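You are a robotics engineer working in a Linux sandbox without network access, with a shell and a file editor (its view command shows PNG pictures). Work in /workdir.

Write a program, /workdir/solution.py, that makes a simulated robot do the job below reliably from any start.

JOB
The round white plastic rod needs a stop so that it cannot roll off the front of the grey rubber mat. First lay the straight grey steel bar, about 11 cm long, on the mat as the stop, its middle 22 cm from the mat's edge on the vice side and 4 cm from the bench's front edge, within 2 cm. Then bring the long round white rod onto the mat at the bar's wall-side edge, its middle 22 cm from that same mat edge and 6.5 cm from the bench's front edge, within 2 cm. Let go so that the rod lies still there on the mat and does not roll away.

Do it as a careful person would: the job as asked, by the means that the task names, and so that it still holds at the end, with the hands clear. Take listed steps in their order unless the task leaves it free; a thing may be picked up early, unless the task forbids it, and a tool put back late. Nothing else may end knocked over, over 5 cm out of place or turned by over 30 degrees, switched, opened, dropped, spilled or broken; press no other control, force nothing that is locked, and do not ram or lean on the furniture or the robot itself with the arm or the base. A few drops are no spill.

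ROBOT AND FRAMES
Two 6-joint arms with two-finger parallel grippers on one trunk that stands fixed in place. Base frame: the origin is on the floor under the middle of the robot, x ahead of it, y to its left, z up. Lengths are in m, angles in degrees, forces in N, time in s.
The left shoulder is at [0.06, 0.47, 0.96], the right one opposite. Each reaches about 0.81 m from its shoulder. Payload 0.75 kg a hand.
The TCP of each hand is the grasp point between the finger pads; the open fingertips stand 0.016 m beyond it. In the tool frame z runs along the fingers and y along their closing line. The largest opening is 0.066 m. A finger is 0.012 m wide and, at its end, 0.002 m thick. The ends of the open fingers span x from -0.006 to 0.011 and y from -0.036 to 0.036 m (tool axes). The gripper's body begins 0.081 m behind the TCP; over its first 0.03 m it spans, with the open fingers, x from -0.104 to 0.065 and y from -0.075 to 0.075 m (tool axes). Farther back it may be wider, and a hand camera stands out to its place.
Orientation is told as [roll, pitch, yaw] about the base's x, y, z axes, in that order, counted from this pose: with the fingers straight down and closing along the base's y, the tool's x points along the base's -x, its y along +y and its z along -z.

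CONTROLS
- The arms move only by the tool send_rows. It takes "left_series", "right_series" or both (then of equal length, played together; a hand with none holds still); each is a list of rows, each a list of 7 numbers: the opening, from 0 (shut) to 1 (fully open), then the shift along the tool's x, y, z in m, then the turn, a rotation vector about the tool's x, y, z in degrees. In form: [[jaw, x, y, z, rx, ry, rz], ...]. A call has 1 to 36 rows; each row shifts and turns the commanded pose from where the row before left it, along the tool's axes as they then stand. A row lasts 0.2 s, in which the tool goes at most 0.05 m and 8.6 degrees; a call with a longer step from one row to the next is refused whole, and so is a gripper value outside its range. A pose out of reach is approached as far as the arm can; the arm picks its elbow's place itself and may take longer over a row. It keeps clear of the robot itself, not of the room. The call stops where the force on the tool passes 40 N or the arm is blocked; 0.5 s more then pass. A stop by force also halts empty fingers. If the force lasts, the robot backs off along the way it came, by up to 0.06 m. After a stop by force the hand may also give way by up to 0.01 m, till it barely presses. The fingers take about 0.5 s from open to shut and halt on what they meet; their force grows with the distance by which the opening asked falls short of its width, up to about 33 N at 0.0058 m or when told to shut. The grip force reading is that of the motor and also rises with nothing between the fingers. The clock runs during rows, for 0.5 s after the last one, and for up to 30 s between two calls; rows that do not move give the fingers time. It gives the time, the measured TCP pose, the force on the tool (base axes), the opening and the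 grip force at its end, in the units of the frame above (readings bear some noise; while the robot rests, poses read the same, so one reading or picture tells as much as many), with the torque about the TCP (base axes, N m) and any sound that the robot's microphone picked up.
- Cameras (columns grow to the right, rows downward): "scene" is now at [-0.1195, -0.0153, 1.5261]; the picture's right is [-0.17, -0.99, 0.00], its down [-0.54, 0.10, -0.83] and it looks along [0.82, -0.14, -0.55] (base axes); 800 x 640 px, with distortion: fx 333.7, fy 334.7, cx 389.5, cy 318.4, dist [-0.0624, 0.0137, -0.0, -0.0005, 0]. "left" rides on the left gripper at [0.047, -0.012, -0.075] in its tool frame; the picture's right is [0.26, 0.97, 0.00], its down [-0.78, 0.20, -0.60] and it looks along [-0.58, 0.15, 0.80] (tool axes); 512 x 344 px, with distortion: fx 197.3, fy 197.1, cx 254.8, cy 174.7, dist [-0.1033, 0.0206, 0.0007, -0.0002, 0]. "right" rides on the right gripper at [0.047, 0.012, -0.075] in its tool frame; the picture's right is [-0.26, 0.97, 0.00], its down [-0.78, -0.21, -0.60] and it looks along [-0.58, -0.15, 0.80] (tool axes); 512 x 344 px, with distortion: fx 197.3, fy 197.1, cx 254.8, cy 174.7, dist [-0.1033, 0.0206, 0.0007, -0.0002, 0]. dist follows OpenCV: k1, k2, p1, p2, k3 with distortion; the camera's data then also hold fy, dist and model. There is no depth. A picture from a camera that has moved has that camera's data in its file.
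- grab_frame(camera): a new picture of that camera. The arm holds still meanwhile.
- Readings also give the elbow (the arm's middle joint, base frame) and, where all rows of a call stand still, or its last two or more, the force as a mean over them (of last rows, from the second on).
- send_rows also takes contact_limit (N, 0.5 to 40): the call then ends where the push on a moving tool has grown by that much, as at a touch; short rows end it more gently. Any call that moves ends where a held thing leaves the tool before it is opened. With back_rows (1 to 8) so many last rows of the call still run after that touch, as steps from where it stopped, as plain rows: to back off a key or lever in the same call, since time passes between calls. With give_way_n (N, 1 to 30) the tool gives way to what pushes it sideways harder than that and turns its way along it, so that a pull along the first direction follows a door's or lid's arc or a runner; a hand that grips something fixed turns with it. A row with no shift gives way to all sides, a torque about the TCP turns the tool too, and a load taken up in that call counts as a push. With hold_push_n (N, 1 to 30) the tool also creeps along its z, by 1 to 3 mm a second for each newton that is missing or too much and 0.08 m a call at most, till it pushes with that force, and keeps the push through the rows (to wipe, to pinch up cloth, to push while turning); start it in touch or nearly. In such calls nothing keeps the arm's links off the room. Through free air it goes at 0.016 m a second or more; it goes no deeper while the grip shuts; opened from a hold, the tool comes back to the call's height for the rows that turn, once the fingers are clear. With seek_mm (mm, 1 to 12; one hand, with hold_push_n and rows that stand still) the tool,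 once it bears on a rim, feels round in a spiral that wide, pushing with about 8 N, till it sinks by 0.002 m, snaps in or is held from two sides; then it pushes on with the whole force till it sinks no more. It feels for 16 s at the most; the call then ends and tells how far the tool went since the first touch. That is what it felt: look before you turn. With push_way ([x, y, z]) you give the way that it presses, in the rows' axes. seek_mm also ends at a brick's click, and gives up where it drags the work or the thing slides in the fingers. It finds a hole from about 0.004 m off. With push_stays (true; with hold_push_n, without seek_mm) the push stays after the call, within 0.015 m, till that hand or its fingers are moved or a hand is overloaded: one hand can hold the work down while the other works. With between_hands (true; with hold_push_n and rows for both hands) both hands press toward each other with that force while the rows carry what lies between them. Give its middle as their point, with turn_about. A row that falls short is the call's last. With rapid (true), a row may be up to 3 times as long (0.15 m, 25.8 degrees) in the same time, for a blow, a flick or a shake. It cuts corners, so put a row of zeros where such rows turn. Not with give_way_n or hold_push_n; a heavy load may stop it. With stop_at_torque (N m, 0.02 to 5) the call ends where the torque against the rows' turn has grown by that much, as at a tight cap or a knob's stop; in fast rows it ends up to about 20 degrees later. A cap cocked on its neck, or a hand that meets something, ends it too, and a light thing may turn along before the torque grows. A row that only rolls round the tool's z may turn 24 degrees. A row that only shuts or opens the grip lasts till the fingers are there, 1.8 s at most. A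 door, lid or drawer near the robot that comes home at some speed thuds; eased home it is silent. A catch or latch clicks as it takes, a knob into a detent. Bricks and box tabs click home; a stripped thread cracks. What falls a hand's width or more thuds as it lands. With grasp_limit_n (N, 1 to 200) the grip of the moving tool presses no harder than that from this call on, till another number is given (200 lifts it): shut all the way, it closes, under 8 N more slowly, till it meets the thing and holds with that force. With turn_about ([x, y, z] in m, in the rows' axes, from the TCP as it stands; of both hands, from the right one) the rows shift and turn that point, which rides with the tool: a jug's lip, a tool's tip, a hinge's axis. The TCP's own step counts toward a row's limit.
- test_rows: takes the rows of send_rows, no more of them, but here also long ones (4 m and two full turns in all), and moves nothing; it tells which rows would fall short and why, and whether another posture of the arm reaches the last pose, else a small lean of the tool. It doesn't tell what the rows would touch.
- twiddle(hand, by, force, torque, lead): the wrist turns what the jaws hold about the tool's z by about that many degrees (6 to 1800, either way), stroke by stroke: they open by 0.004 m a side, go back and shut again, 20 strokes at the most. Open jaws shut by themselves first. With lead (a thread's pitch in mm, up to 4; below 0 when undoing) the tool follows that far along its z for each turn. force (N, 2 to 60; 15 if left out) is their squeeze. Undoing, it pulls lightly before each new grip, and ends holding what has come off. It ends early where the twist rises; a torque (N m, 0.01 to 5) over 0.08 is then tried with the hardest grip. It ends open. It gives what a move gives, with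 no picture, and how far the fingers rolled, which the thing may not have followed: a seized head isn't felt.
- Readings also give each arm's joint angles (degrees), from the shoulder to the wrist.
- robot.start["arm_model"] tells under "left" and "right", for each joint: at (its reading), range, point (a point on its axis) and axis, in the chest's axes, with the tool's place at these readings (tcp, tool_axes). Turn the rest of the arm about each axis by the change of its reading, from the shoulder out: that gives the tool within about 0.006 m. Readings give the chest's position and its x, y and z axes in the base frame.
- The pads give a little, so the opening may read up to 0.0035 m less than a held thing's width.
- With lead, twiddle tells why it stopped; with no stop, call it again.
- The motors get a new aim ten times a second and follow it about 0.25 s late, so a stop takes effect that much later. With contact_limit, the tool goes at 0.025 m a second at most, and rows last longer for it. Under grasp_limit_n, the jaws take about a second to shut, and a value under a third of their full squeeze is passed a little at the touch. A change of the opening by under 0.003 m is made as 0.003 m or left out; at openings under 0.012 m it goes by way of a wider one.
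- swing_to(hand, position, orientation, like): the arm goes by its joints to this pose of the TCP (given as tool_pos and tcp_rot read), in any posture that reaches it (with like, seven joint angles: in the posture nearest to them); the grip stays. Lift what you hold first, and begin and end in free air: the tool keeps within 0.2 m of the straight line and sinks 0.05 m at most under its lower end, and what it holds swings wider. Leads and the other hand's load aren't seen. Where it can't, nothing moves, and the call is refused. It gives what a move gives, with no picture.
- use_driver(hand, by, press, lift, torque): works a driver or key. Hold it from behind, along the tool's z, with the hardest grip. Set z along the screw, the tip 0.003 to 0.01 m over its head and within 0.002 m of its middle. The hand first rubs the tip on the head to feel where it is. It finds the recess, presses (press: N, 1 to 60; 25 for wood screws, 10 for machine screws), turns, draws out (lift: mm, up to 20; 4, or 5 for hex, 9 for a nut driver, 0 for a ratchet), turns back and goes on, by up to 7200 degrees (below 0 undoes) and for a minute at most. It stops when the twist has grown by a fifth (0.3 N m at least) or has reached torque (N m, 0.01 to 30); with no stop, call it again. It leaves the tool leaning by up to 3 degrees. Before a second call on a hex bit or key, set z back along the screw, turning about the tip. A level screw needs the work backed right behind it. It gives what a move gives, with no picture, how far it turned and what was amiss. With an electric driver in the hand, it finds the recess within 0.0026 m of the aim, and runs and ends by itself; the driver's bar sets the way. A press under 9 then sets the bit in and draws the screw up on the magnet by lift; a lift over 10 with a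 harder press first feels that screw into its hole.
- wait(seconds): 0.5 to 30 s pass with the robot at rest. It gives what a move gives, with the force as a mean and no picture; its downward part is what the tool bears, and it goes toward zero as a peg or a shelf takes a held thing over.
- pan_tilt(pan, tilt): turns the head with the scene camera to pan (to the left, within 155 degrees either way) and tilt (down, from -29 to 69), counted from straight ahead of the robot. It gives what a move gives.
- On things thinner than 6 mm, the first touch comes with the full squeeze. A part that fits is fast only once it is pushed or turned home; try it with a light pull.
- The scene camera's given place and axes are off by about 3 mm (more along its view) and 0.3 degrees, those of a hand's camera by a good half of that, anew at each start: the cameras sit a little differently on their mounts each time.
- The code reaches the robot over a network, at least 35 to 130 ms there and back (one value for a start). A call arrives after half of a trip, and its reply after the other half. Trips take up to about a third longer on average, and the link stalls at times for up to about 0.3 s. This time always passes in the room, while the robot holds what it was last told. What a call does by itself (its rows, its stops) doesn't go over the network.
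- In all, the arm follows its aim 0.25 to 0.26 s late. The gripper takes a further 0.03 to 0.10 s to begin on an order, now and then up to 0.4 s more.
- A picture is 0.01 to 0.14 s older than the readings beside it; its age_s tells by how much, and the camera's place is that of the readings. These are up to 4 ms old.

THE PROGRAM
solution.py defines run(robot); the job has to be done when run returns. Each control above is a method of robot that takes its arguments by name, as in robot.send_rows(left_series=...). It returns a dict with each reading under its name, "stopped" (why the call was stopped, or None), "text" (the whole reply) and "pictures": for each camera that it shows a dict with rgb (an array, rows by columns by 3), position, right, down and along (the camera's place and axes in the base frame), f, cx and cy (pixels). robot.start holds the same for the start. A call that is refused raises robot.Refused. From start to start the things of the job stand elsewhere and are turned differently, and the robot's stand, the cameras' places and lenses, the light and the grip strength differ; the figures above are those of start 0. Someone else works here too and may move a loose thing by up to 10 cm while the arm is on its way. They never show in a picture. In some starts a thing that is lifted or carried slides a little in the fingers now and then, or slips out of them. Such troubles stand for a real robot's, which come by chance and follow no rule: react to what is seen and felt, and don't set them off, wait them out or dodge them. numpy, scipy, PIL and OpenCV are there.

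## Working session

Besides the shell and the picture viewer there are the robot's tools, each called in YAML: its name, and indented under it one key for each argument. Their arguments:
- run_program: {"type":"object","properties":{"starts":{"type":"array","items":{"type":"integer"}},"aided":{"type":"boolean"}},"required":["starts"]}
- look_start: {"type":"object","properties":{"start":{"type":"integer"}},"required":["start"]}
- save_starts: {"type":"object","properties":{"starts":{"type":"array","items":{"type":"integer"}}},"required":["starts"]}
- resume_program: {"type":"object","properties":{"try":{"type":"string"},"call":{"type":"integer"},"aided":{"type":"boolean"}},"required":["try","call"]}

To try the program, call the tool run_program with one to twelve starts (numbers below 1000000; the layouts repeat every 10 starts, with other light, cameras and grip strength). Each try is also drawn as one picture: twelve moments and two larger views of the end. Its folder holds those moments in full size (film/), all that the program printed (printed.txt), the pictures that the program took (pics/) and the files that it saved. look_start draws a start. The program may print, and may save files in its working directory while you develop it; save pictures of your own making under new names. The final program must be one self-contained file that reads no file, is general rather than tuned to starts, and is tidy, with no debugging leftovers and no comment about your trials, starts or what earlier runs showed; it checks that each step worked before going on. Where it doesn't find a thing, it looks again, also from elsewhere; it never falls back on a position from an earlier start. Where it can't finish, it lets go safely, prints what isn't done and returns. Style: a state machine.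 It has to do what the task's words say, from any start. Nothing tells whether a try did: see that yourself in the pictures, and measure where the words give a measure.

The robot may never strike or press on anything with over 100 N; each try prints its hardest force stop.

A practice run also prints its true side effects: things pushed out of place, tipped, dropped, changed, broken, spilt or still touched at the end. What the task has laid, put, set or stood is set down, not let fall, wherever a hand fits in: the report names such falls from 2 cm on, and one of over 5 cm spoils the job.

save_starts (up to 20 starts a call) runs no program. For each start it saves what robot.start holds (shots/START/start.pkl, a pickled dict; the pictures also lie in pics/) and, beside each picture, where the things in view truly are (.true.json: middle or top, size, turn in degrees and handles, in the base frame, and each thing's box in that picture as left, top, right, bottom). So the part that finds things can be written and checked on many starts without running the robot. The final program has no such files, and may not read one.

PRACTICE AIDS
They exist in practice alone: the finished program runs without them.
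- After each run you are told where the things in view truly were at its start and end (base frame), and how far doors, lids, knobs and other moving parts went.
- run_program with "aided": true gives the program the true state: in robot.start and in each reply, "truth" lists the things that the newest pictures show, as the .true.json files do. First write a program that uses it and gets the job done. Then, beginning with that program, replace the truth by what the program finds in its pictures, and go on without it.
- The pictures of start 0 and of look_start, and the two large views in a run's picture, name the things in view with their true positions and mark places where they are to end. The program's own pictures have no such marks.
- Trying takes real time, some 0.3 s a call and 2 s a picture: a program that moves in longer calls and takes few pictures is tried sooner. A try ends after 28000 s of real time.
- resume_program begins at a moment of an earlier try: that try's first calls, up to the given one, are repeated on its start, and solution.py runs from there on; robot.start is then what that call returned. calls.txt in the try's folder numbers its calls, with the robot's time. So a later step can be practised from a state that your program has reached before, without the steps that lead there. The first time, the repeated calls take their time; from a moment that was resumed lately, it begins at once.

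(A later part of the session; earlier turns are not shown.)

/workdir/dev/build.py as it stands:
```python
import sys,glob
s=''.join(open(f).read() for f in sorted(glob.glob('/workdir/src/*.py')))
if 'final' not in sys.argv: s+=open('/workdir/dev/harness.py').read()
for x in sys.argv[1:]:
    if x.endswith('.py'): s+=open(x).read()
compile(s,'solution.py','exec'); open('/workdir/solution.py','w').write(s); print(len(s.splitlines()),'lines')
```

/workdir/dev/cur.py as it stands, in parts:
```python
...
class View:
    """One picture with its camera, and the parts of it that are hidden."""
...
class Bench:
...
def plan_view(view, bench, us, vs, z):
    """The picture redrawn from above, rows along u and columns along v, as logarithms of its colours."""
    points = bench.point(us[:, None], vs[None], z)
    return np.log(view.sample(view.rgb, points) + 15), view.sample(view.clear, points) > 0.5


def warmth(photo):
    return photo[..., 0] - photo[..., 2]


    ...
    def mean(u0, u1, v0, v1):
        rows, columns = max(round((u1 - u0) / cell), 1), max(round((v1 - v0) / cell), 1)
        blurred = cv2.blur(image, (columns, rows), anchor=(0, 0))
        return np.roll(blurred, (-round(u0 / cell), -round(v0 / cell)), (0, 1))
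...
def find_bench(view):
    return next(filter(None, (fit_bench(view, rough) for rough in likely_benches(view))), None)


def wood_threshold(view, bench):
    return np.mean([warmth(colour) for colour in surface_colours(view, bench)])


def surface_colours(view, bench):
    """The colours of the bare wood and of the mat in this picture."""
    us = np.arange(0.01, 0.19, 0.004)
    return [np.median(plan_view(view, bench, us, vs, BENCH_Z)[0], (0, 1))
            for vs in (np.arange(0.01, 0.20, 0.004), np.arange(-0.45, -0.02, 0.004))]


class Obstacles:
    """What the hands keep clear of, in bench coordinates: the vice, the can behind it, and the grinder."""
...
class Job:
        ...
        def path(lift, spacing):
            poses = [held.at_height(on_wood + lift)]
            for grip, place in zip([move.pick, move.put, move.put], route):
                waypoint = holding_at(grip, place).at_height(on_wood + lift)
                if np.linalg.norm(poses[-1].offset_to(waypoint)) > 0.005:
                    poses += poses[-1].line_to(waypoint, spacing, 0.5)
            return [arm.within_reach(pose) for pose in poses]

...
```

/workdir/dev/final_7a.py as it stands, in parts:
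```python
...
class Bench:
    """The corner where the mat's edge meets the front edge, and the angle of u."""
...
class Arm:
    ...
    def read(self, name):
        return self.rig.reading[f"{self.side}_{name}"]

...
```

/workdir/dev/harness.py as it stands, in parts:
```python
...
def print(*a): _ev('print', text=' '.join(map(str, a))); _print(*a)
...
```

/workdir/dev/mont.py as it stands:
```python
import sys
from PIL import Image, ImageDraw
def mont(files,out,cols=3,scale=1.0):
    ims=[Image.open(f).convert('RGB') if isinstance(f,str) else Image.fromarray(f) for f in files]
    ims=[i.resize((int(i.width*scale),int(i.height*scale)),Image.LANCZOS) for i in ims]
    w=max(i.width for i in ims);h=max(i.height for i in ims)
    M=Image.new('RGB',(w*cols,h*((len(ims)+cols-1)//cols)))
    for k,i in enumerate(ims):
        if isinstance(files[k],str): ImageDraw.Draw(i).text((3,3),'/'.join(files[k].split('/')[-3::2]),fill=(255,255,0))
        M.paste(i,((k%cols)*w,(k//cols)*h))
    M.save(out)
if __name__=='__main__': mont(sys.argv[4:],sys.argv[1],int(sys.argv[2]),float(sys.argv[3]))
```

View /workdir/pics/m.png

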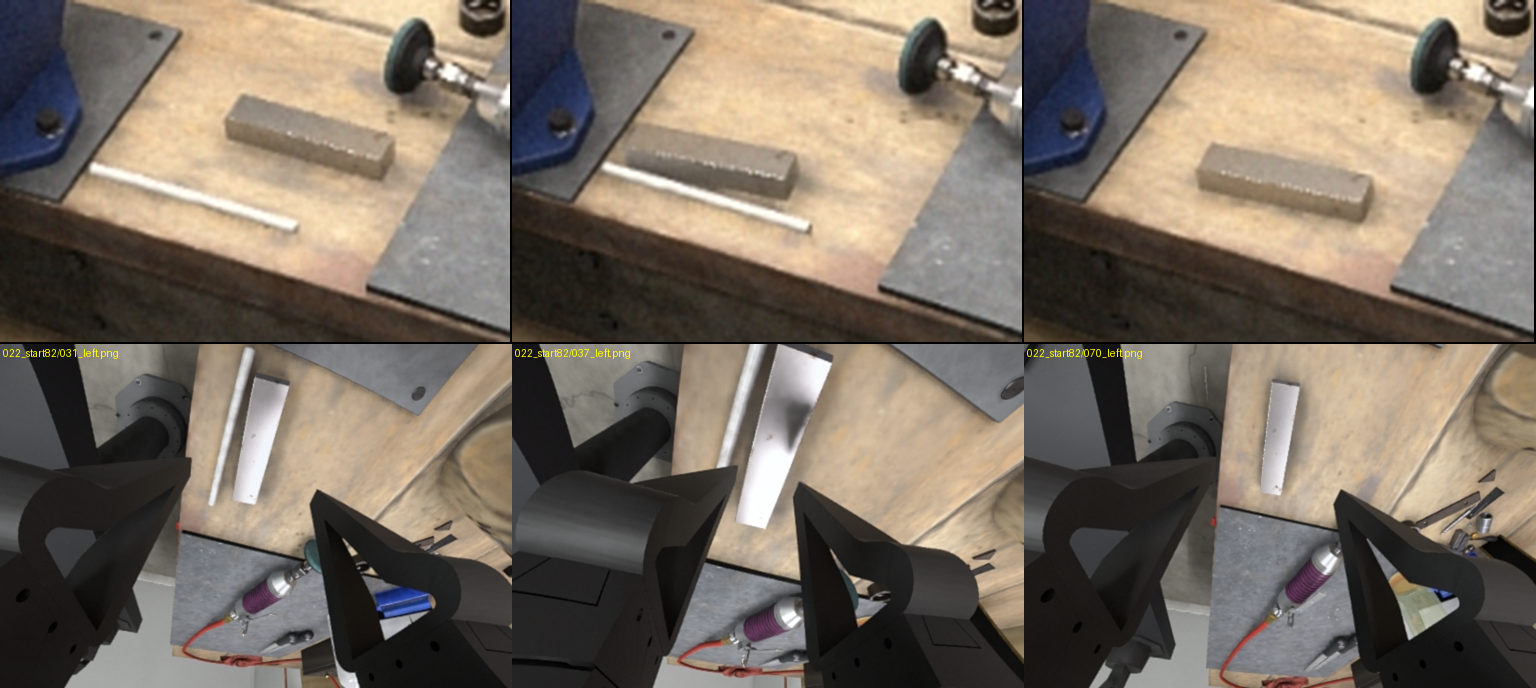

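View /workdir/pics/m2.png

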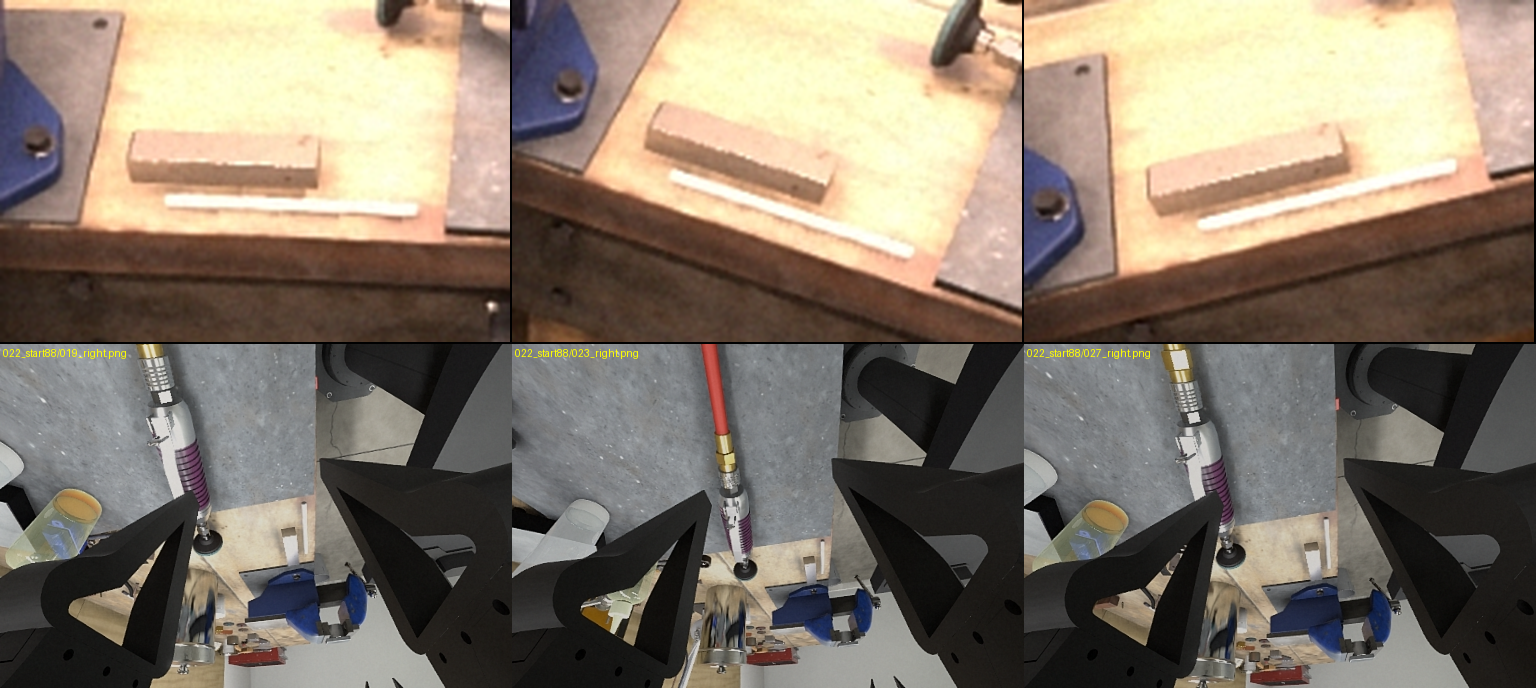

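```bash
cd /workdir && cat dev/cur.py dev/t_set.py dev/mk_set.py | head -90; cat runs/022_start88/pics/011_scene.json | head -c 600; cat > /tmp/t88.py <<'E'
import sys,json; sys.path.insert(0,'/workdir')
import numpy as np
from PIL import Image
import importlib.util
spec=importlib.util.spec_from_file_location('S','/workdir/solution.py'); S=importlib.util.module_from_spec(spec); sys.modules['S']=S; spec.loader.exec_module(S)
def load(f):
    j=json.load(open(f.replace('.png','.json'))); j['rgb']=np.array(Image.open(f).convert('RGB')); return S.View(j)
for n in ('009','011','013','016'):
    v=load(f'/workdir/runs/022_start88/pics/{n}_scene.png'); b=S.find_bench(v)
    o=S.Obstacles(v,b); print(n,b.corner,np.degrees(b.angle),o.vice,o.grinder, [np.exp(c)-15 for c in S.surface_colours(v,b)], S.wood_threshold(v,b))
    vs = np.arange(0.05, 0.30, 0.01)
    photo,_=S.plan_view(v,b,np.arange(0.02,0.17,0.002),vs,S.BENCH_Z)
    print(np.median(S.warmth(photo),0).round(2)); print(np.median(photo.mean(-1),0).round(2))
E
python /tmp/t88.py
```

```text
"""Lay the steel bar on the rubber mat as a stop, then lay the white rod behind it.

The head camera finds the bench's front edge, the mat, the vice and the two things. A hand camera
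guides each grasp and the rod's last millimetres. Where no arm reaches both a thing and its goal,
one arm lays the thing on the mat midway and the other arm takes it from there.

Bench coordinates: u runs from the front edge to the wall, v from the mat's edge to the vice.
"""
from dataclasses import dataclass, replace
from enum import Enum, auto
from itertools import product
from operator import attrgetter

import cv2
import numpy as np
from scipy.spatial.transform import Rotation

BENCH_Z = 0.880
MAT_Z = 0.888
UP = np.array([0.0, 0.0, 1.0])


@dataclass(frozen=True)
class Thing:
    name: str
    length: float
    width: float
    height: float
    goal: tuple


BAR = Thing("steel bar", 0.115, 0.025, 0.019, (0.043, -0.217))
ROD = Thing("white rod", 0.152, 0.008, 0.008, (0.065, -0.217))

# The gripper, in tool axes.
FULL_OPENING = 0.066
TIP = 0.016
FINGER_WEDGE = np.array([(-0.006, 0, TIP), (0.006, 0, TIP), (-0.006, 0.002, TIP), (0.006, 0.002, TIP),
                         (-0.021, 0, -0.055), (0.021, 0, -0.055), (-0.021, 0.033, -0.055), (0.021, 0.033, -0.055)])
FINGER_ROOT = np.array([(x, y, z) for x, z in ((0.015, -0.033), (0.025, -0.041), (0.028, -0.066), (-0.020, -0.066))
                        for y in (0.002, 0.040)] + [(0.028, 0.075, -0.066), (-0.020, 0.075, -0.066)])
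HAND_BODY = np.array([(x, y, z) for x in (-0.030, 0.030) for y in (-0.075, 0.075) for z in (-0.079, -0.125)])
HAND_CAMERA = np.array([(x, y, z) for x in (0.030, 0.065) for y in (-0.028, 0.028) for z in (-0.062, -0.111)])
HAND_BRACKET = np.array([(x, y, z) for x in (-0.104, 0.0) for y in (-0.028, 0.028) for z in (-0.081, -0.150)])


def other_than(thing):
    return ROD if thing is BAR else BAR


def heading(angle):
    """Level unit vector at this angle from the base's x."""
    return np.stack([np.cos(angle), np.sin(angle), np.zeros_like(angle)], -1)


def line_turn(angle):
    """The smallest turn that does to a line what a turn by this angle does."""
    return (angle + np.pi / 2) % np.pi - np.pi / 2


def turn_about_up(angle):
    return Rotation.from_rotvec(UP * angle).as_matrix()


def box_corners(low, high):
    return np.array([(x, y, z) for x in (low[0], high[0]) for y in (low[1], high[1]) for z in (low[2], high[2])])


def between_corners(corners, steps=4):
    """Evenly spaced points on the lines between all corners of a convex solid."""
    share = np.linspace(0, 1, steps + 1)[:, None, None, None]
    return (corners[:, None] * share + corners[None] * (1 - share)).reshape(-1, 3)


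@dataclass(frozen=True)
class Place:
    """Where a thing is: its middle, the angle of its length, and how well a picture bears that out."""
    middle: np.ndarray
    angle: float
    score: float = 0.0

    @property
    def axis(self):
        return heading(self.angle)

    @property
    def across(self):
        return heading(self.angle + np.pi / 2)

    def corners(self, thing):
{"position": [-0.1476, 0.0029, 1.4831], "right": [0.0495, -0.9988, 0.0], "down": [-0.9118, -0.0452, -0.4083], "along": [0.4078, 0.0202, -0.9129], "f": 436.9, "cx": 389.5, "cy": 318.4, "fy": 438.1, "dist": [-0.0624, 0.0137, -0.0, -0.0005, 0], "model": "radial", "age_s": 0.092}009 [0.4015998  0.01207562 0.        ] -0.35561309099274635 0.05 (array([ 0.15  , -0.0875]), array([-0.20024023, -0.97974683])) [array([254.03513, 243.76654, 194.04785], dtype=float32), array([199.9106 , 169.44722, 158.5264 ], dtype=float32)] 0.23308563
[ 0.18  0.21  0.22  0.25  0.24  0.24  0.25  0.24  0.26  0.26  0.25  0.25
  0.26  0.27  0.29  0.32  0.35  0.43  0.22  0.21  0.18  0.19 -0.16 -0.36
 -0.34]
[5.53 5.52 5.52 5.5  5.5  5.5  5.5  5.5  5.49 5.5  5.51 5.51 5.5  5.49
 5.48 5.47 5.43 5.37 5.17 5.15 5.08 4.8  4.64 4.55 4.43]Traceback (most recent call last):
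  File "/tmp/t88.py", line 10, in <module>
    o=S.Obstacles(v,b); print(n,b.corner,np.degrees(b.angle),o.vice,o.grinder, [np.exp(c)-15 for c in S.surface_colours(v,b)], S.wood_threshold(v,b))
  File "/workdir/solution.py", line 413, in __init__
    self.vice = self.find_vice(view)
                ~~~~~~~~~~~~~~^^^^^^
  File "/workdir/solution.py", line 420, in find_vice
    photo, _ = plan_view(view, self.bench, np.arange(0.02, 0.17, 0.002), vs, BENCH_Z)
               ~~~~~~~~~^^^^^^^^^^^^^^^^^^^^^^^^^^^^^^^^^^^^^^^^^^^^^^^^^^^^^^^^^^^^^
  File "/workdir/solution.py", line 297, in plan_view
    points = bench.point(us[:, None], vs[None], z)
             ^^^^^^^^^^^
AttributeError: 'NoneType' object has no attribute 'point'
```

```bash
cd /workdir && ls shots | sort -n | tr '\n' ' '; echo; cat dev/mk_set.py; echo ------; cat dev/t_set.py; echo -----; cat dev/base.py; python dev/mont.py pics/m.png 3 0.62 runs/022_start88/pics/{000,009,011,013,016}_scene.png runs/022_start82/pics/012_scene.png
```

```text
0 1 2 3 4 5 6 7 8 9 11 12 13 14 15 16 17 18 
"""collects survey pictures into dev/surveys.pkl with the present fit"""
import sys,pickle,glob,os; sys.path.insert(0,'dev')
os.environ['OPENBLAS_NUM_THREADS']='1'
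exec(''.join(open(f'src/{n}.py').read() for n in('a_head','b_fit','c_scene')))
from vis import things
from multiprocessing import Pool
cv2.setNumThreads(1)
def one(f):
    L=pickle.load(open(f,'rb')); out=[]
    for i,(n,k,o) in enumerate(L):
        if n=='grab_frame' and k['camera']=='scene' and L[i-1][0]=='pan_tilt':
            pic=o['pictures']['scene']; v=View(pic); b=find_bench(v)
            if b is None: continue
            ob=Obstacles(v,b); lik=likely_places(v,b,ob.vice,BAR); bar=find_thing(v,b,ob.vice,BAR)
            t=things(o).get('tarnished steel bar') if 'truth' in o else None
            if bar is not None and out and out[-1]['bar'] is not None and i-out[-1]['i']<12 and np.linalg.norm(out[-1]['bar'][0]-bar.middle)<.002: continue
            out.append(dict(run=f[5:-8],i=i,pic=pic,bench=(b.corner,b.angle),vice=ob.vice,likely=[(p.middle,p.angle,p.score) for p in lik],bar=bar and (bar.middle,bar.angle,bar.score),truth=t))
    return out
if __name__=='__main__':
    fs=[f for f in sorted(glob.glob('runs/*/log.pkl')) if int(f[5:8])>=5]
    with Pool(2) as p: R=sum(p.map(one,fs,1),[])
    pickle.dump(R,open('dev/surveys.pkl','wb')); print(len(R))
------
import sys,pickle,os; sys.path.insert(0,'dev')
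os.environ['OPENBLAS_NUM_THREADS']='1'
exec(''.join(open(f'src/{n}.py').read() for n in('a_head','b_fit','c_scene')))
from multiprocessing import Pool
cv2.setNumThreads(1)
R=pickle.load(open('dev/surveys.pkl','rb'))
def one(k):
    r=R[k]; v=View(r['pic']); out=[]
    for g in r['likely']:
        g=Place(*g); p=ShadedOutline(v,BAR,g,LYING).fit(0.02,0.018,0.55); out.append((p.middle,p.angle,p.score,g.score))
    return out
if __name__=='__main__':
    with Pool(2) as p: O=p.map(one,range(len(R)),4)
    pickle.dump(O,open('dev/surveys_out.pkl','wb'))
    first=[];second=[];err=[]
    for r,o in zip(R,O):
        b=Bench(*r['bench']); o=sorted(o,key=lambda x:-(x[2]+x[3])); m,a,s,g=o[0]
        first.append((round(s+g,2),round(s,2),r['run'],r['i'])); second+=[(round(x[2]+x[3],2),round(x[2],2),r['run'],r['i'],b.coordinates(x[0])[:2].round(3)) for x in o[1:]]
        if r['truth']: err.append((m-r['truth']['centre'])[:2]*1e3)
        if r['bar'] is None or np.linalg.norm(r['bar'][0]-m)>.002: print(r['run'],r['i'],r['bar'] and b.coordinates(r['bar'][0])[:2].round(3),'->',b.coordinates(m)[:2].round(3),'%.2f %.2f'%(s,g))
    print(sorted(first)[:6]); print(sorted(second,key=lambda x:-x[0])[:6]); print(len(err),np.percentile(err,[0,50,100],axis=0).T)
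-----
import time, pickle
import numpy as np, cv2
from scipy.spatial.transform import Rotation as Rot
R0=np.diag([-1.,1,-1])
def rpy2R(r): return Rot.from_euler('xyz',r,degrees=True).as_matrix()@R0
def R2rpy(R): return Rot.from_matrix(R@R0).as_euler('xyz',degrees=True)
class Rec:
    def __init__(s,robot):
        s.r=robot; s.log=[('start',{},robot.start)]; s.last=robot.start; s.start=robot.start
        s.cmd={h:(np.array(robot.start[h+'_tool_pos']),rpy2R(robot.start[h+'_tcp_rot'])) for h in('left','right')}
        s.jaw={'left':1.,'right':1.}
    def call(s,name,**k):
        t=time.time(); o=getattr(s.r,name)(**k); s.log.append((name,k,o))
        if 'left_tool_pos' in o: s.last=o
        print('#',len(s.log)-1,name,'real %.1f'%(time.time()-t),'t',o.get('time'),'stopped',o.get('stopped'),'pics',list(o.get('pictures',{})))
        return o
    def save(s): pickle.dump(s.log,open('log.pkl','wb'))
    def move(s,h,p=None,R=None,jaw=None,step=0.03,rest=2,**k):
        p0,Ra=s.cmd[h]; p=p0 if p is None else np.array(p,float); R=Ra if R is None else R
        if jaw is not None: s.jaw[h]=jaw
        rv=Rot.from_matrix(Ra.T@R).as_rotvec()
        n=max(1,int(np.ceil(max(np.linalg.norm(p-p0)/step,np.degrees(np.linalg.norm(rv))/7))))
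        rows=[];Rc=Ra
        for i in range(n):
            rows.append([s.jaw[h],*map(float,Rc.T@(p-p0)/n),*map(float,np.degrees(rv)/n)]); Rc=Rc@Rot.from_rotvec(rv/n).as_matrix()
        rows+=[[s.jaw[h],0,0,0,0,0,0]]*rest
        o=s.call('send_rows',**{h+'_series':rows},**k); s.cmd[h]=(p,R)
        print('   cmd',p.round(4),R2rpy(R).round(1),'got',o[h+'_tool_pos'],o[h+'_tcp_rot'],'d',((np.array(o[h+'_tool_pos'])-p)*1000).round(1),'F',o[h+'_contact_force'],'w',o[h+'_grip_width'],o[h+'_grasp_force'],'q',o[h+'_joint angles'])
        return o
def truth(o,name):
    t=o['truth']; t=t['things'] if isinstance(t,dict) else t
    for x in t:
        if x['name']==name: return x
```

View /workdir/pics/m.png

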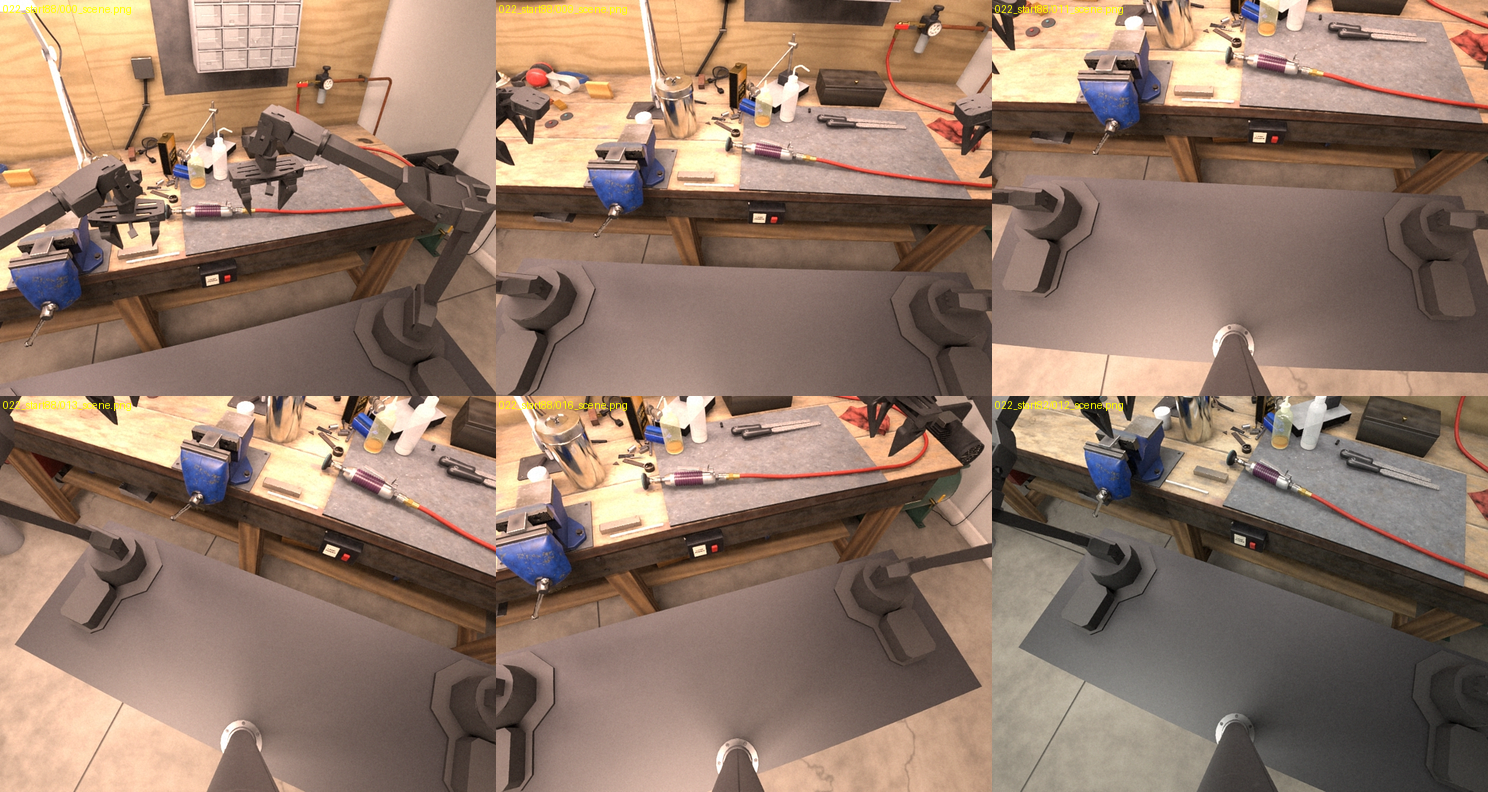

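save_starts:
  starts: [1000,1001,1002,1003,1004,1005,1006,1007,1008,1009,1010,1011,1012,1013,1014,1015,1016,1017,1018,1019]

```text
shots/1000: start.pkl, pics/000_scene.true.json, pics/000_right.true.json, pics/000_left.true.json
shots/1001: start.pkl, pics/000_scene.true.json, pics/000_right.true.json, pics/000_left.true.json
shots/1002: start.pkl, pics/000_scene.true.json, pics/000_right.true.json, pics/000_left.true.json
shots/1003: start.pkl, pics/000_scene.true.json, pics/000_right.true.json, pics/000_left.true.json
shots/1004: start.pkl, pics/000_scene.true.json, pics/000_right.true.json, pics/000_left.true.json
shots/1005: start.pkl, pics/000_scene.true.json, pics/000_right.true.json, pics/000_left.true.json
shots/1006: start.pkl, pics/000_scene.true.json, pics/000_right.true.json, pics/000_left.true.json
shots/1007: start.pkl, pics/000_scene.true.json, pics/000_right.true.json, pics/000_left.true.json
shots/1008: start.pkl, pics/000_scene.true.json, pics/000_right.true.json, pics/000_left.true.json
start 1009: the simulator could not run this start; take another
shots/1010: start.pkl, pics/000_scene.true.json, pics/000_right.true.json, pics/000_left.true.json
shots/1011: start.pkl, pics/000_scene.true.json, pics/000_right.true.json, pics/000_left.true.json
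shots/1012: start.pkl, pics/000_scene.true.json, pics/000_right.true.json, pics/000_left.true.json
shots/1013: start.pkl, pics/000_scene.true.json, pics/000_right.true.json, pics/000_left.true.json
shots/1014: start.pkl, pics/000_scene.true.json, pics/000_right.true.json, pics/000_left.true.json
shots/1015: start.pkl, pics/000_scene.true.json, pics/000_right.true.json, pics/000_left.true.json
shots/1016: start.pkl, pics/000_scene.true.json, pics/000_right.true.json, pics/000_left.true.json
shots/1017: start.pkl, pics/000_scene.true.json, pics/000_right.true.json, pics/000_left.true.json
shots/1018: start.pkl, pics/000_scene.true.json, pics/000_right.true.json, pics/000_left.true.json
shots/1019: start.pkl, pics/000_scene.true.json, pics/000_right.true.json, pics/000_left.true.json
```

```bash
cd /workdir && cat > dev/t_light.py <<'E'
import sys,glob,json,os,pickle; sys.path.insert(0,'dev')
exec(''.join(open(f'src/{n}.py').read() for n in('a_head','b_fit','c_scene')))
from PIL import Image
CORN={0:(.35,-.03),1:(.30,.32),3:(.30,.32),2:(.35,.27),5:(.35,.27),4:(.40,.12),6:(.40,.02),8:(.40,.02),7:(.25,.32),9:(.40,-.08)}
def load(f):
    j=json.load(open(f.replace('.png','.json'))); j['rgb']=np.array(Image.open(f).convert('RGB')); return j
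def truebench(s): x,y=CORN[s%10]; return Bench(np.array([x,y-.006,0]),0.)
if __name__=='__main__':
    seen={}
    for d in sorted(glob.glob('runs/*_start*')):
        s=int(d.split('start')[1]); fs=sorted(glob.glob(d+'/pics/*_scene.png'))
        if len(fs)>=3 and int(d[5:8])>=5: seen[s]=fs
    rows=[]
    for s,fs in seen.items():
        o=[]
        for f in fs[:3]:
            w,m=[np.exp(c)-15 for c in surface_colours(View(load(f)),truebench(s))]; o.append((w,m))
        rows.append((o[2][1][0],s,o))
    for _,s,o in sorted(rows,key=lambda r:r[0]): print(s,o[2][0].round().astype(int),o[2][1].round().astype(int),' matG',[int(x[1][1]) for x in o])
E
python dev/t_light.py
```

```text
54 [163 151 131] [ 99 103 108]  matG [96, 103, 102]
26 [176 144 115] [103  95  91]  matG [90, 95, 94]
42 [157 158 147] [103 119 134]  matG [118, 117, 118]
28 [178 163 142] [104 109 115]  matG [86, 110, 109]
81 [173 156 133] [105 107 111]  matG [105, 107, 107]
48 [179 168 155] [106 114 127]  matG [94, 111, 113]
3 [178 158 138] [107 107 114]  matG [107, 109, 107]
9 [159 147 129] [108 114 121]  matG [116, 114, 113]
49 [182 164 143] [112 114 121]  matG [104, 115, 113]
5 [171 158 147] [113 117 130]  matG [114, 119, 117]
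0 [188 174 149] [114 119 123]  matG [108, 119, 119]
79 [189 168 145] [115 114 119]  matG [106, 115, 114]
30 [183 169 143] [115 120 121]  matG [123, 121, 119]
31 [184 167 148] [118 121 129]  matG [117, 121, 120]
34 [185 177 158] [118 127 137]  matG [101, 121, 127]
2 [185 169 139] [118 124 123]  matG [128, 125, 123]
59 [199 185 160] [119 124 127]  matG [120, 121, 124]
37 [193 165 133] [120 115 111]  matG [112, 115, 114]
50 [194 174 145] [120 122 123]  matG [120, 123, 122]
1 [183 175 153] [121 131 138]  matG [132, 132, 130]
47 [204 190 169] [121 129 138]  matG [123, 129, 128]
8 [199 185 161] [122 128 134]  matG [97, 123, 128]
6 [197 181 156] [122 127 132]  matG [106, 127, 126]
87 [195 183 163] [122 130 138]  matG [128, 128, 129]
25 [188 185 166] [122 136 145]  matG [132, 135, 135]
35 [192 171 142] [123 123 123]  matG [121, 118, 122]
29 [195 188 171] [123 134 146]  matG [125, 134, 133]
33 [193 176 160] [124 129 140]  matG [127, 129, 128]
24 [192 179 156] [124 131 137]  matG [112, 130, 130]
45 [187 172 145] [125 129 129]  matG [121, 130, 128]
85 [197 176 145] [127 127 125]  matG [112, 120, 127]
27 [197 177 151] [128 130 133]  matG [136, 134, 130]
80 [209 202 186] [129 140 155]  matG [141, 142, 140]
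32 [193 177 158] [129 132 141]  matG [125, 128, 132]
4 [204 192 169] [129 136 144]  matG [114, 130, 136]
56 [207 192 167] [130 137 143]  matG [124, 137, 136]
84 [207 191 159] [130 134 134]  matG [102, 133, 134]
41 [203 190 170] [131 137 145]  matG [136, 134, 136]
36 [218 196 165] [134 136 137]  matG [124, 133, 136]
40 [216 192 158] [137 137 134]  matG [136, 136, 136]
86 [222 212 179] [137 148 150]  matG [117, 145, 147]
43 [213 191 157] [138 140 139]  matG [130, 136, 139]
39 [230 203 170] [139 135 136]  matG [135, 135, 135]
82 [219 190 156] [142 139 138]  matG [145, 141, 139]
23 [220 200 168] [142 144 146]  matG [146, 156, 143]
21 [222 214 196] [143 153 166]  matG [145, 150, 153]
38 [236 214 183] [145 149 153]  matG [126, 144, 148]
44 [225 209 181] [148 154 159]  matG [138, 152, 153]
83 [240 214 189] [155 153 162]  matG [155, 154, 153]
22 [237 208 176] [159 156 158]  matG [144, 153, 156]
58 [250 234 215] [159 165 181]  matG [149, 165, 164]
69 [251 210 169] [162 149 142]  matG [121, 137, 149]
46 [251 216 174] [164 155 148]  matG [141, 150, 154]
88 [254 248 198] [203 172 161]  matG [160, 169, 172]
```

```bash
cd /workdir && cat > solution.py <<'E'
def run(robot):
    s=robot.start
    print({k:s[k] for k in s if k.startswith('left_') or k=='time'})
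    robot.grab_frame(camera='left'); robot.grab_frame(camera='scene')
    robot.wait(seconds=3)
    robot.grab_frame(camera='left'); robot.grab_frame(camera='scene')
E
```

```text
(no output)
```

resume_program:
  try: "022_start82"
  call: 42

```text
start 82: the program ran to its end; ended at 71 s after 5 calls; force stops 0; side effects: steel bar is still touched; picture: runs/024_start82/film.png
truly, at the start (base frame, m): tarnished steel bar middle [0.46, 0.351, 0.889], turned -90.0 degrees; rubber bench mat top [0.425, -0.01, 0.888], turned -90.0 degrees; long white rod middle [0.386, 0.403, 0.884], turned -90.0 degrees; aluminium workpiece middle [0.33, 0.585, 1.023], turned -90.0 degrees; vice jaw middle [0.318, 0.588, 0.955], slid to -0.0004 (shut -0.036, open 0.07); vice handle middle [0.224, 0.588, 0.933], turned to -39.4 degrees (shut 0.0, open 360.0); air hose middle [0.636, -0.461, 0.905]; vice tommy bar middle [0.221, 0.63, 0.882], slid to -0.0 (shut 0.0, open 0.132); fine buffing disc middle [0.535, 0.307, 0.909], turned -12.0 degrees; grinder spindle middle [0.531, 0.286, 0.909], turned to 0.0 degrees (shut 0.0, open 360.0); red shop rag middle [0.667, -0.575, 0.891], its own corners [[0.568, -0.574, 0.882], [0.614, -0.6, 0.881], [0.766, -0.657, 0.883], [0.724, -0.462, 0.881]], 52% lying open; rag can lid middle [0.65, 0.49, 1.064], turned -90.0 degrees; throttle lever middle [0.501, 0.151, 0.942], turned to -0.0 degrees (shut 0.0, open 10.0); air die grinder middle [0.502, 0.157, 0.912], turned -12.0 degrees; stainless rag can middle [0.65, 0.49, 0.971], turned -90.0 degrees; throttle safety catch middle [0.493, 0.113, 0.948], turned to -0.0 degrees (shut 0.0, open 65.0)
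truly, at the end (base frame, m): tarnished steel bar middle [0.414, 0.412, 0.915], turned -89.0 degrees; rubber bench mat top [0.425, -0.01, 0.888], turned -90.0 degrees; long white rod middle [0.386, 0.403, 0.884], turned -90.0 degrees; fine buffing disc middle [0.535, 0.307, 0.909], turned -12.0 degrees; grinder spindle middle [0.531, 0.286, 0.909], turned to 0.0 degrees (shut 0.0, open 360.0); vice jaw middle [0.318, 0.588, 0.955], slid to -0.0004 (shut -0.036, open 0.07); aluminium workpiece middle [0.33, 0.585, 1.023], turned -90.0 degrees; steel bushing middle [0.625, 0.288, 0.888], turned -90.0 degrees; stainless rag can middle [0.65, 0.49, 0.971], turned -90.0 degrees; air die grinder middle [0.502, 0.157, 0.912], turned -12.0 degrees; vice handle middle [0.224, 0.588, 0.933], turned to -39.4 degrees (shut 0.0, open 360.0); drilled steel strap middle [0.671, 0.333, 0.881], turned -129.0 degrees; throttle lever middle [0.501, 0.151, 0.942], turned to -0.0 degrees (shut 0.0, open 10.0); steel offcut middle [0.69, 0.392, 0.882], turned -120.0 degrees; rag can lid middle [0.65, 0.49, 1.064], turned -90.0 degrees; vice tommy bar middle [0.221, 0.63, 0.882], slid to -0.0 (shut 0.0, open 0.132)
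truly, parts that move: vice jaw slides from -36 (shut) to 70 (open) mm: -0.4 at the start, -0.4 to -0.4 on the way, -0.4 at the end; vice handle turns from 0 (shut) to 360 (open) degrees: -39.4 at the start, -39.4 to -39.4 on the way, -39.4 at the end; vice tommy bar slides from 0 (shut) to 132 (open) mm: -0 at the start, -0 to -0 on the way, -0 at the end; grinder spindle turns from 0 (shut) to 360 (open) degrees: 0 at the start, 0 to 0 on the way, 0 at the end; throttle lever turns from 0 (shut) to 10 (open) degrees: -0 at the start, -0 to -0 on the way, -0 at the end; throttle safety catch turns from 0 (shut) to 65 (open) degrees: -0 at the start, -0 to -0 on the way, -0 at the end
{'time': 67.2, 'left_tool_pos': [0.4126, 0.4096, 0.9251], 'left_tcp_rot': [0.4, -7.8, -87.0], 'left_contact_force': [-12.3, -1.1, -4.4], 'left_torque': [0.12, -0.29, 0.03], 'left_grip_width': 0.0248, 'left_grasp_force': 24.0, 'left_joint angles': [5.4, 4.3, 0.0, 111.7, 8.6, 62.7, -85.4], 'left_elbow': [0.1421, 0.462, 1.2549]}
```

resume_program:
  try: "022_start82"
  call: 43

```text
start 82: the program ran to its end; ended at 74 s after 5 calls; force stops 0; side effects: white rod on the floor; picture: runs/025_start82/film.png
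truly, at the start (base frame, m): tarnished steel bar middle [0.46, 0.351, 0.889], turned -90.0 degrees; rubber bench mat top [0.425, -0.01, 0.888], turned -90.0 degrees; long white rod middle [0.386, 0.403, 0.884], turned -90.0 degrees; aluminium workpiece middle [0.33, 0.585, 1.023], turned -90.0 degrees; vice jaw middle [0.318, 0.588, 0.955], slid to -0.0004 (shut -0.036, open 0.07); vice handle middle [0.224, 0.588, 0.933], turned to -39.4 degrees (shut 0.0, open 360.0); air hose middle [0.636, -0.461, 0.905]; vice tommy bar middle [0.221, 0.63, 0.882], slid to -0.0 (shut 0.0, open 0.132); fine buffing disc middle [0.535, 0.307, 0.909], turned -12.0 degrees; grinder spindle middle [0.531, 0.286, 0.909], turned to 0.0 degrees (shut 0.0, open 360.0); red shop rag middle [0.667, -0.575, 0.891], its own corners [[0.568, -0.574, 0.882], [0.614, -0.6, 0.881], [0.766, -0.657, 0.883], [0.724, -0.462, 0.881]], 52% lying open; rag can lid middle [0.65, 0.49, 1.064], turned -90.0 degrees; throttle lever middle [0.501, 0.151, 0.942], turned to -0.0 degrees (shut 0.0, open 10.0); air die grinder middle [0.502, 0.157, 0.912], turned -12.0 degrees; stainless rag can middle [0.65, 0.49, 0.971], turned -90.0 degrees; throttle safety catch middle [0.493, 0.113, 0.948], turned to -0.0 degrees (shut 0.0, open 65.0)
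truly, at the end (base frame, m): tarnished steel bar middle [0.409, 0.364, 0.889], turned -84.0 degrees; rubber bench mat top [0.425, -0.01, 0.888], turned -90.0 degrees; fine buffing disc middle [0.535, 0.307, 0.909], turned -12.0 degrees; grinder spindle middle [0.531, 0.286, 0.909], turned to 0.0 degrees (shut 0.0, open 360.0); air die grinder middle [0.502, 0.157, 0.912], turned -12.0 degrees; throttle lever middle [0.501, 0.151, 0.942], turned to -0.0 degrees (shut 0.0, open 10.0); steel bushing middle [0.625, 0.288, 0.888], turned -90.0 degrees; vice jaw middle [0.318, 0.588, 0.955], slid to -0.0004 (shut -0.036, open 0.07); throttle safety catch middle [0.493, 0.113, 0.948], turned to -0.0 degrees (shut 0.0, open 65.0); drilled steel strap middle [0.671, 0.333, 0.881], turned -129.0 degrees; aluminium workpiece middle [0.33, 0.585, 1.023], turned -90.0 degrees; stainless rag can middle [0.65, 0.49, 0.971], turned -90.0 degrees; lamp power switch middle [0.329, 0.15, 0.767], turned to 14.0 degrees (shut -14.0, open 14.0); coupler locking sleeve middle [0.484, 0.074, 0.908], slid to -0.0 (shut 0.0, open 0.005); centre drill middle [0.698, 0.325, 0.883], turned -105.0 degrees; vice handle middle [0.224, 0.588, 0.933], turned to -39.4 degrees (shut 0.0, open 360.0)
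truly, parts that move: vice jaw slides from -36 (shut) to 70 (open) mm: -0.4 at the start, -0.4 to -0.4 on the way, -0.4 at the end; vice handle turns from 0 (shut) to 360 (open) degrees: -39.4 at the start, -39.4 to -39.4 on the way, -39.4 at the end; vice tommy bar slides from 0 (shut) to 132 (open) mm: -0 at the start, -0 to -0 on the way, -0 at the end; grinder spindle turns from 0 (shut) to 360 (open) degrees: 0 at the start, 0 to 0 on the way, 0 at the end; throttle lever turns from 0 (shut) to 10 (open) degrees: -0 at the start, -0 to -0 on the way, -0 at the end; throttle safety catch turns from 0 (shut) to 65 (open) degrees: -0 at the start, -0 to -0 on the way, -0 at the end; lamp power switch turns from -14 (shut) to 14 (open) degrees: 14 at the start, 14 to 14 on the way, 14 at the end; coupler locking sleeve slides from 0 (shut) to 5 (open) mm: -0 at the start, -0 to -0 on the way, -0 at the end
{'time': 69.8, 'left_tool_pos': [0.4129, 0.3549, 0.9276], 'left_tcp_rot': [0.6, -8.2, -86.9], 'left_contact_force': [-5.5, 0.0, -1.5], 'left_torque': [0.01, -0.38, 0.03], 'left_grip_width': 0.0, 'left_grasp_force': 18.9, 'left_joint angles': [13.9, 5.6, 0.0, 109.6, 8.6, 62.2, -76.8], 'left_elbow': [0.1461, 0.449, 1.2529]}
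```

```bash
cd /workdir && cp dev/final_7a.py solution.py && cat dev/t_slip2.py | head -40; cat > dev/t_slip3.py <<'E'
import sys,pickle,glob,numpy as np
for d in sorted(glob.glob('runs/*/ev.pkl')):
    if int(d[5:8])<5: continue
    E=pickle.load(open(d,'rb')); last=None
    for k,e in enumerate(E):
        if e['kind']=='survey': last=e
        if e['kind']=='print' and 'held thing left' in e['text']:
            mv=[x for x in E[:k] if x['kind']=='move'][-1]
            nxt=next((x for x in E[k:] if x['kind']=='survey'),None)
            mvs=[x for x in E[:k] if x['kind']=='move' and x['jaw']==0]
            ks=max(i for i in range(k) if E[i]['kind']=='state' and E[i]['name']=='carry')
            g=[x for x in E[ks:k] if x['kind']=='move'][0]
            b0=last['places']['steel bar']; b1=nxt and nxt['places']['steel bar']; r=last['places']['white rod']
            if b1 is None: print(d,'none'); continue
            exp=b0[0]+(mv['p1']-g['p0']); c=last['corner']
            lt=lambda a:(a+np.pi/2)%np.pi-np.pi/2
            print(d[5:-7],e['text'][:7],'h %.0f'%((mv['p1']-g['p0'])[2]*1e3),'travel',((mv['p1']-g['p0'])[:2]*1e3).round(),'stray',((b1[0]-exp)[:2]*1e3).round(),'ang %.0f -> %.0f'%(np.degrees(lt(b0[1]-np.pi/2)),np.degrees(lt(b1[1]-np.pi/2))),'bar uv',(b1[0]-c)[:2].round(3),'rod',r and (r[0]-c)[:2].round(3))
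E
python dev/t_slip3.py
```

```text
"""every carry of a thing: grip, time held, distance, outcome"""
import sys,pickle,glob; import numpy as np
tot={}
for f in sorted(glob.glob('runs/01[3-9]*/log.pkl')+glob.glob('runs/02*/log.pkl')):
    L=pickle.load(open(f,'rb')); E=pickle.load(open(f.replace('log','ev'),'rb')); out=[]
    for k,e in enumerate(E):
        if e['kind']=='plan': t=e['text'].split()
        if e['kind']=='state' and e['name']=='carry':
            nx=next(x for x in E[k+1:] if x['kind']=='state' and x['name'] in('release','recover'))
            msg=[x['text'] for x in E[k:] if x['kind']=='print' and x['i']<=nx['i']]
            slip=nx['name']=='recover' and any('left the tool' in m or 'not in the' in m for m in msg)
            o0,o1=L[e['i']][2],L[nx['i']][2]; s=t[2]
            out.append('%s%s/%s/%s %.0fs%s'%(t[1][0],s[0],t[6],t[8],o1['time']-o0['time'],' SLIP@%.0f'%(o1[s+'_tool_pos'][2]*1e3-o0[s+'_tool_pos'][2]*1e3) if slip else '')); F=o0[s+'_grasp_force']
            a=tot.setdefault((t[1],abs(float(t[6]))>=20),[0,0]); a[0]+=1; a[1]+=slip
    if any('SLIP' in o for o in out): print(f[5:-8],'F%.0f'%F,' | '.join(out))
print(tot)
005_start5 CARRY:  h 28 travel [ 1. -1.] stray [-2.  3.] ang -1 -> -0 bar uv [0.13  0.122] rod [0.022 0.144]
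010_start0 CARRY:  h 41 travel [ -29. -104.] stray [ 3. 36.] ang 0 -> 12 bar uv [0.075 0.043] rod [0.029 0.136]
014_start35 CARRY:  h 32 travel [ -49. -125.] stray [11. 35.] ang -0 -> -2 bar uv [0.091 0.027] rod [0.021 0.143]
015_start39 CARRY:  h 26 travel [ 1. 26.] stray [  0. -20.] ang -0 -> -1 bar uv [ 0.049 -0.235] rod [0.051 0.123]
015_start39 CARRY:  h 23 travel [1. 2.] stray [-0. -1.] ang -1 -> -1 bar uv [ 0.044 -0.239] rod [0.051 0.123]
018_start40 CARRY:  h 37 travel [ 3. -1.] stray [3. 0.] ang -1 -> -3 bar uv [0.108 0.11 ] rod [0.029 0.136]
018_start42 CARRY:  h 29 travel [ 1. -0.] stray [-1.  1.] ang -1 -> 1 bar uv [0.11  0.086] rod [0.039 0.141]
018_start42 CARRY:  h 27 travel [-1.  0.] stray [-1.  1.] ang 1 -> 3 bar uv [0.108 0.086] rod [0.039 0.141]
018_start48 CARRY:  h 26 travel [ 0. -0.] stray [-4. -2.] ang -1 -> -2 bar uv [ 0.049 -0.024] rod [0.023 0.095]
019_start49 RECOVER h 20 travel [-7. -8.] stray [1. 1.] ang -2 -> -2 bar uv [0.102 0.083] rod [0.05  0.123]
019_start54 CARRY:  h 34 travel [ -2. -59.] stray [4. 9.] ang -5 -> 5 bar uv [0.062 0.054] rod [0.035 0.12 ]
019_start54 RECOVER h 29 travel [ 15. -87.] stray [ 1. -1.] ang -6 -> -0 bar uv [ 0.046 -0.216] rod [0.038 0.12 ]
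019_start58 CARRY:  h 35 travel [  7. -54.] stray [-6. 23.] ang -0 -> 8 bar uv [0.051 0.103] rod [0.022 0.094]
019_start58 CARRY:  h 36 travel [   7. -106.] stray [ 5. 38.] ang 8 -> 4 bar uv [0.062 0.035] rod [0.022 0.094]
019_start58 CARRY:  h 25 travel [  1. -42.] stray [-1.  4.] ang -8 -> -0 bar uv [ 0.053 -0.065] rod None
020_start49 CARRY:  h 35 travel [-1.  1.] stray [1. 1.] ang -0 -> 0 bar uv [0.127 0.135] rod [0.05  0.123]
020_start49 CARRY:  h 41 travel [-1. -1.] stray [ 1. -1.] ang 1 -> 0 bar uv [0.098 0.096] rod [0.05  0.123]
020_start49 CARRY:  h 33 travel [-1.  0.] stray [ 4. -2.] ang 4 -> 6 bar uv [0.101 0.068] rod [0.05  0.123]
020_start49 CARRY:  h 35 travel [-22.   1.] stray [5. 0.] ang 6 -> -2 bar uv [0.084 0.069] rod [0.05  0.123]
020_start49 CARRY:  h 34 travel [ -16. -186.] stray [ 7. 26.] ang -2 -> 0 bar uv [ 0.075 -0.09 ] rod [0.05  0.122]
021_start49 CARRY:  h 28 travel [-1. -3.] stray [ 1. -2.] ang -1 -> -1 bar uv [0.102 0.093] rod [0.05  0.122]
021_start49 CARRY:  h 37 travel [-16.   1.] stray [ 4. -2.] ang -7 -> -0 bar uv [0.082 0.091] rod [0.05  0.122]
021_start49 RECOVER h 42 travel [-15.   1.] stray [ 2. -3.] ang -7 -> -0 bar uv [0.082 0.091] rod [0.05  0.122]
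```

```bash
cd /workdir && cat dev/harness.py > /dev/null; python dev/build.py; cat dev/rep.py; ls runs/022_start80/pics | grep png | tr '\n' ' '
```

```text
1493 lines
"""rep.py RUN [m] : events of a run; m adds the moves; writes pics/m.png with the fits"""
import sys,pickle; sys.path.insert(0,'/workdir/dev')
import numpy as np, cv2
from vis import things; from mont import mont; from kin import COR
np.set_printoptions(precision=1,suppress=True,linewidth=220,formatter={'float':lambda x:'%5.1f'%x})
f=sys.argv[1]; L=pickle.load(open(f+'/log.pkl','rb')); E=pickle.load(open(f+'/ev.pkl','rb')); cor=np.array(COR[int(f.split('start')[1])%10])
NM={'steel bar':'tarnished steel bar','white rod':'long white rod'}
def tr(i,n):
    if 'truth' not in L[i][2]: return ''
    t=things(L[i][2]).get(NM[n])
    return ' TRUE %s z%.1f %.1f'%((np.array(t['centre'][:2])-cor)*1e3,t['centre'][2]*1e3,t['yaw']) if t else ''
ims={}
for i,(n,k,o) in enumerate(L):
    if n=='grab_frame' and k['camera']!='scene': ims[i]=o['pictures'][k['camera']]['rgb'].copy()
for e in E:
    k=e['kind']; i=e['i']; lo=[int(a) for a in sys.argv[2:] if a.isdigit()]
    if lo and (i<lo[0] or len(lo)>1 and i>lo[1]): continue
    if k=='state': 
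        if 'm' in sys.argv: print(i,e['name'].upper())
    elif k in('print','plan'): print(i,'  >>',e['text'])
    elif k=='survey': print(i,'  survey',(e['corner'][:2]-cor)*1e3,*['| %s %s'%(n[-3:],'None' if p is None else '%s %.1f s%.2f'%((p[0][:2]-e['corner'][:2])*1e3,(np.degrees(p[1]))%180-180,p[2]))+tr(i,n) for n,p in e['places'].items()])
    elif k=='fit' and e['view'] in ims:
        p=e['place']; print(i,'  fit',e['thing'][-3:],'%.2f'%p[2],e['guess']*[1e3,1e3,57.3,1e3,57.3,57.3],'at',(p[0][:2]-cor)*1e3,'%.1f'%(np.degrees(p[1])%180-180),tr(e['view'],e['thing']))
        im=ims[e['view']]; c=np.unpackbits(e['clear'])[:im.shape[0]*im.shape[1]].reshape(im.shape[:2]); im[c==0,2]=110
        for uv in e['px']: cv2.polylines(im,[np.round(uv*16).astype(np.int32)],False,(255,0,0),1,cv2.LINE_AA,4)
    elif k=='move' and 'm' in sys.argv: print(i,'   ',e['side'][0],'free' if e['free'] else 'STEP',(e['p1']-[*cor,.88])*1e3,'err',e['err']*[1e3,1e3,1e3,57.3,57.3,57.3],'w%.1f'%(e['w']*1e3),'Fz',e['F'][2], 'q' in sys.argv and 'dq %s lag %s'%(np.degrees(e['q1']-e['q0']),np.degrees(e['l1'])*10) or '')
for i,im in ims.items(): cv2.putText(im,str(i),(5,335),0,1,(255,255,0),2)
lo=[int(a) for a in sys.argv[2:] if a.isdigit()]+[0]
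ims=[im for i,im in ims.items() if i>=lo[0]][:15]
if ims: mont(ims,'/workdir/pics/m.png',5,.7)
print('calls',len(L),'time',[o['time'] for n,k,o in L if 'time' in o][-1])
000_left.png 000_right.png 000_scene.png 009_scene.png 011_scene.png 015_left.png 019_left.png 026_scene.png 030_left.png 042_scene.png 046_left.png 050_left.png 052_left.png 094_scene.png 098_right.png 102_right.png 105_right.png 140_scene.png 143_right.png 147_right.png 149_right.png 182_scene.png 185_right.png 191_scene.png 194_right.png 200_scene.png 203_right.png 206_right.png 209_right.png 226_scene.png 228_right.png 230_right.png 248_right.png 250_right.png 266_right.png 268_right.png 270_right.png 276_scene.png 
```

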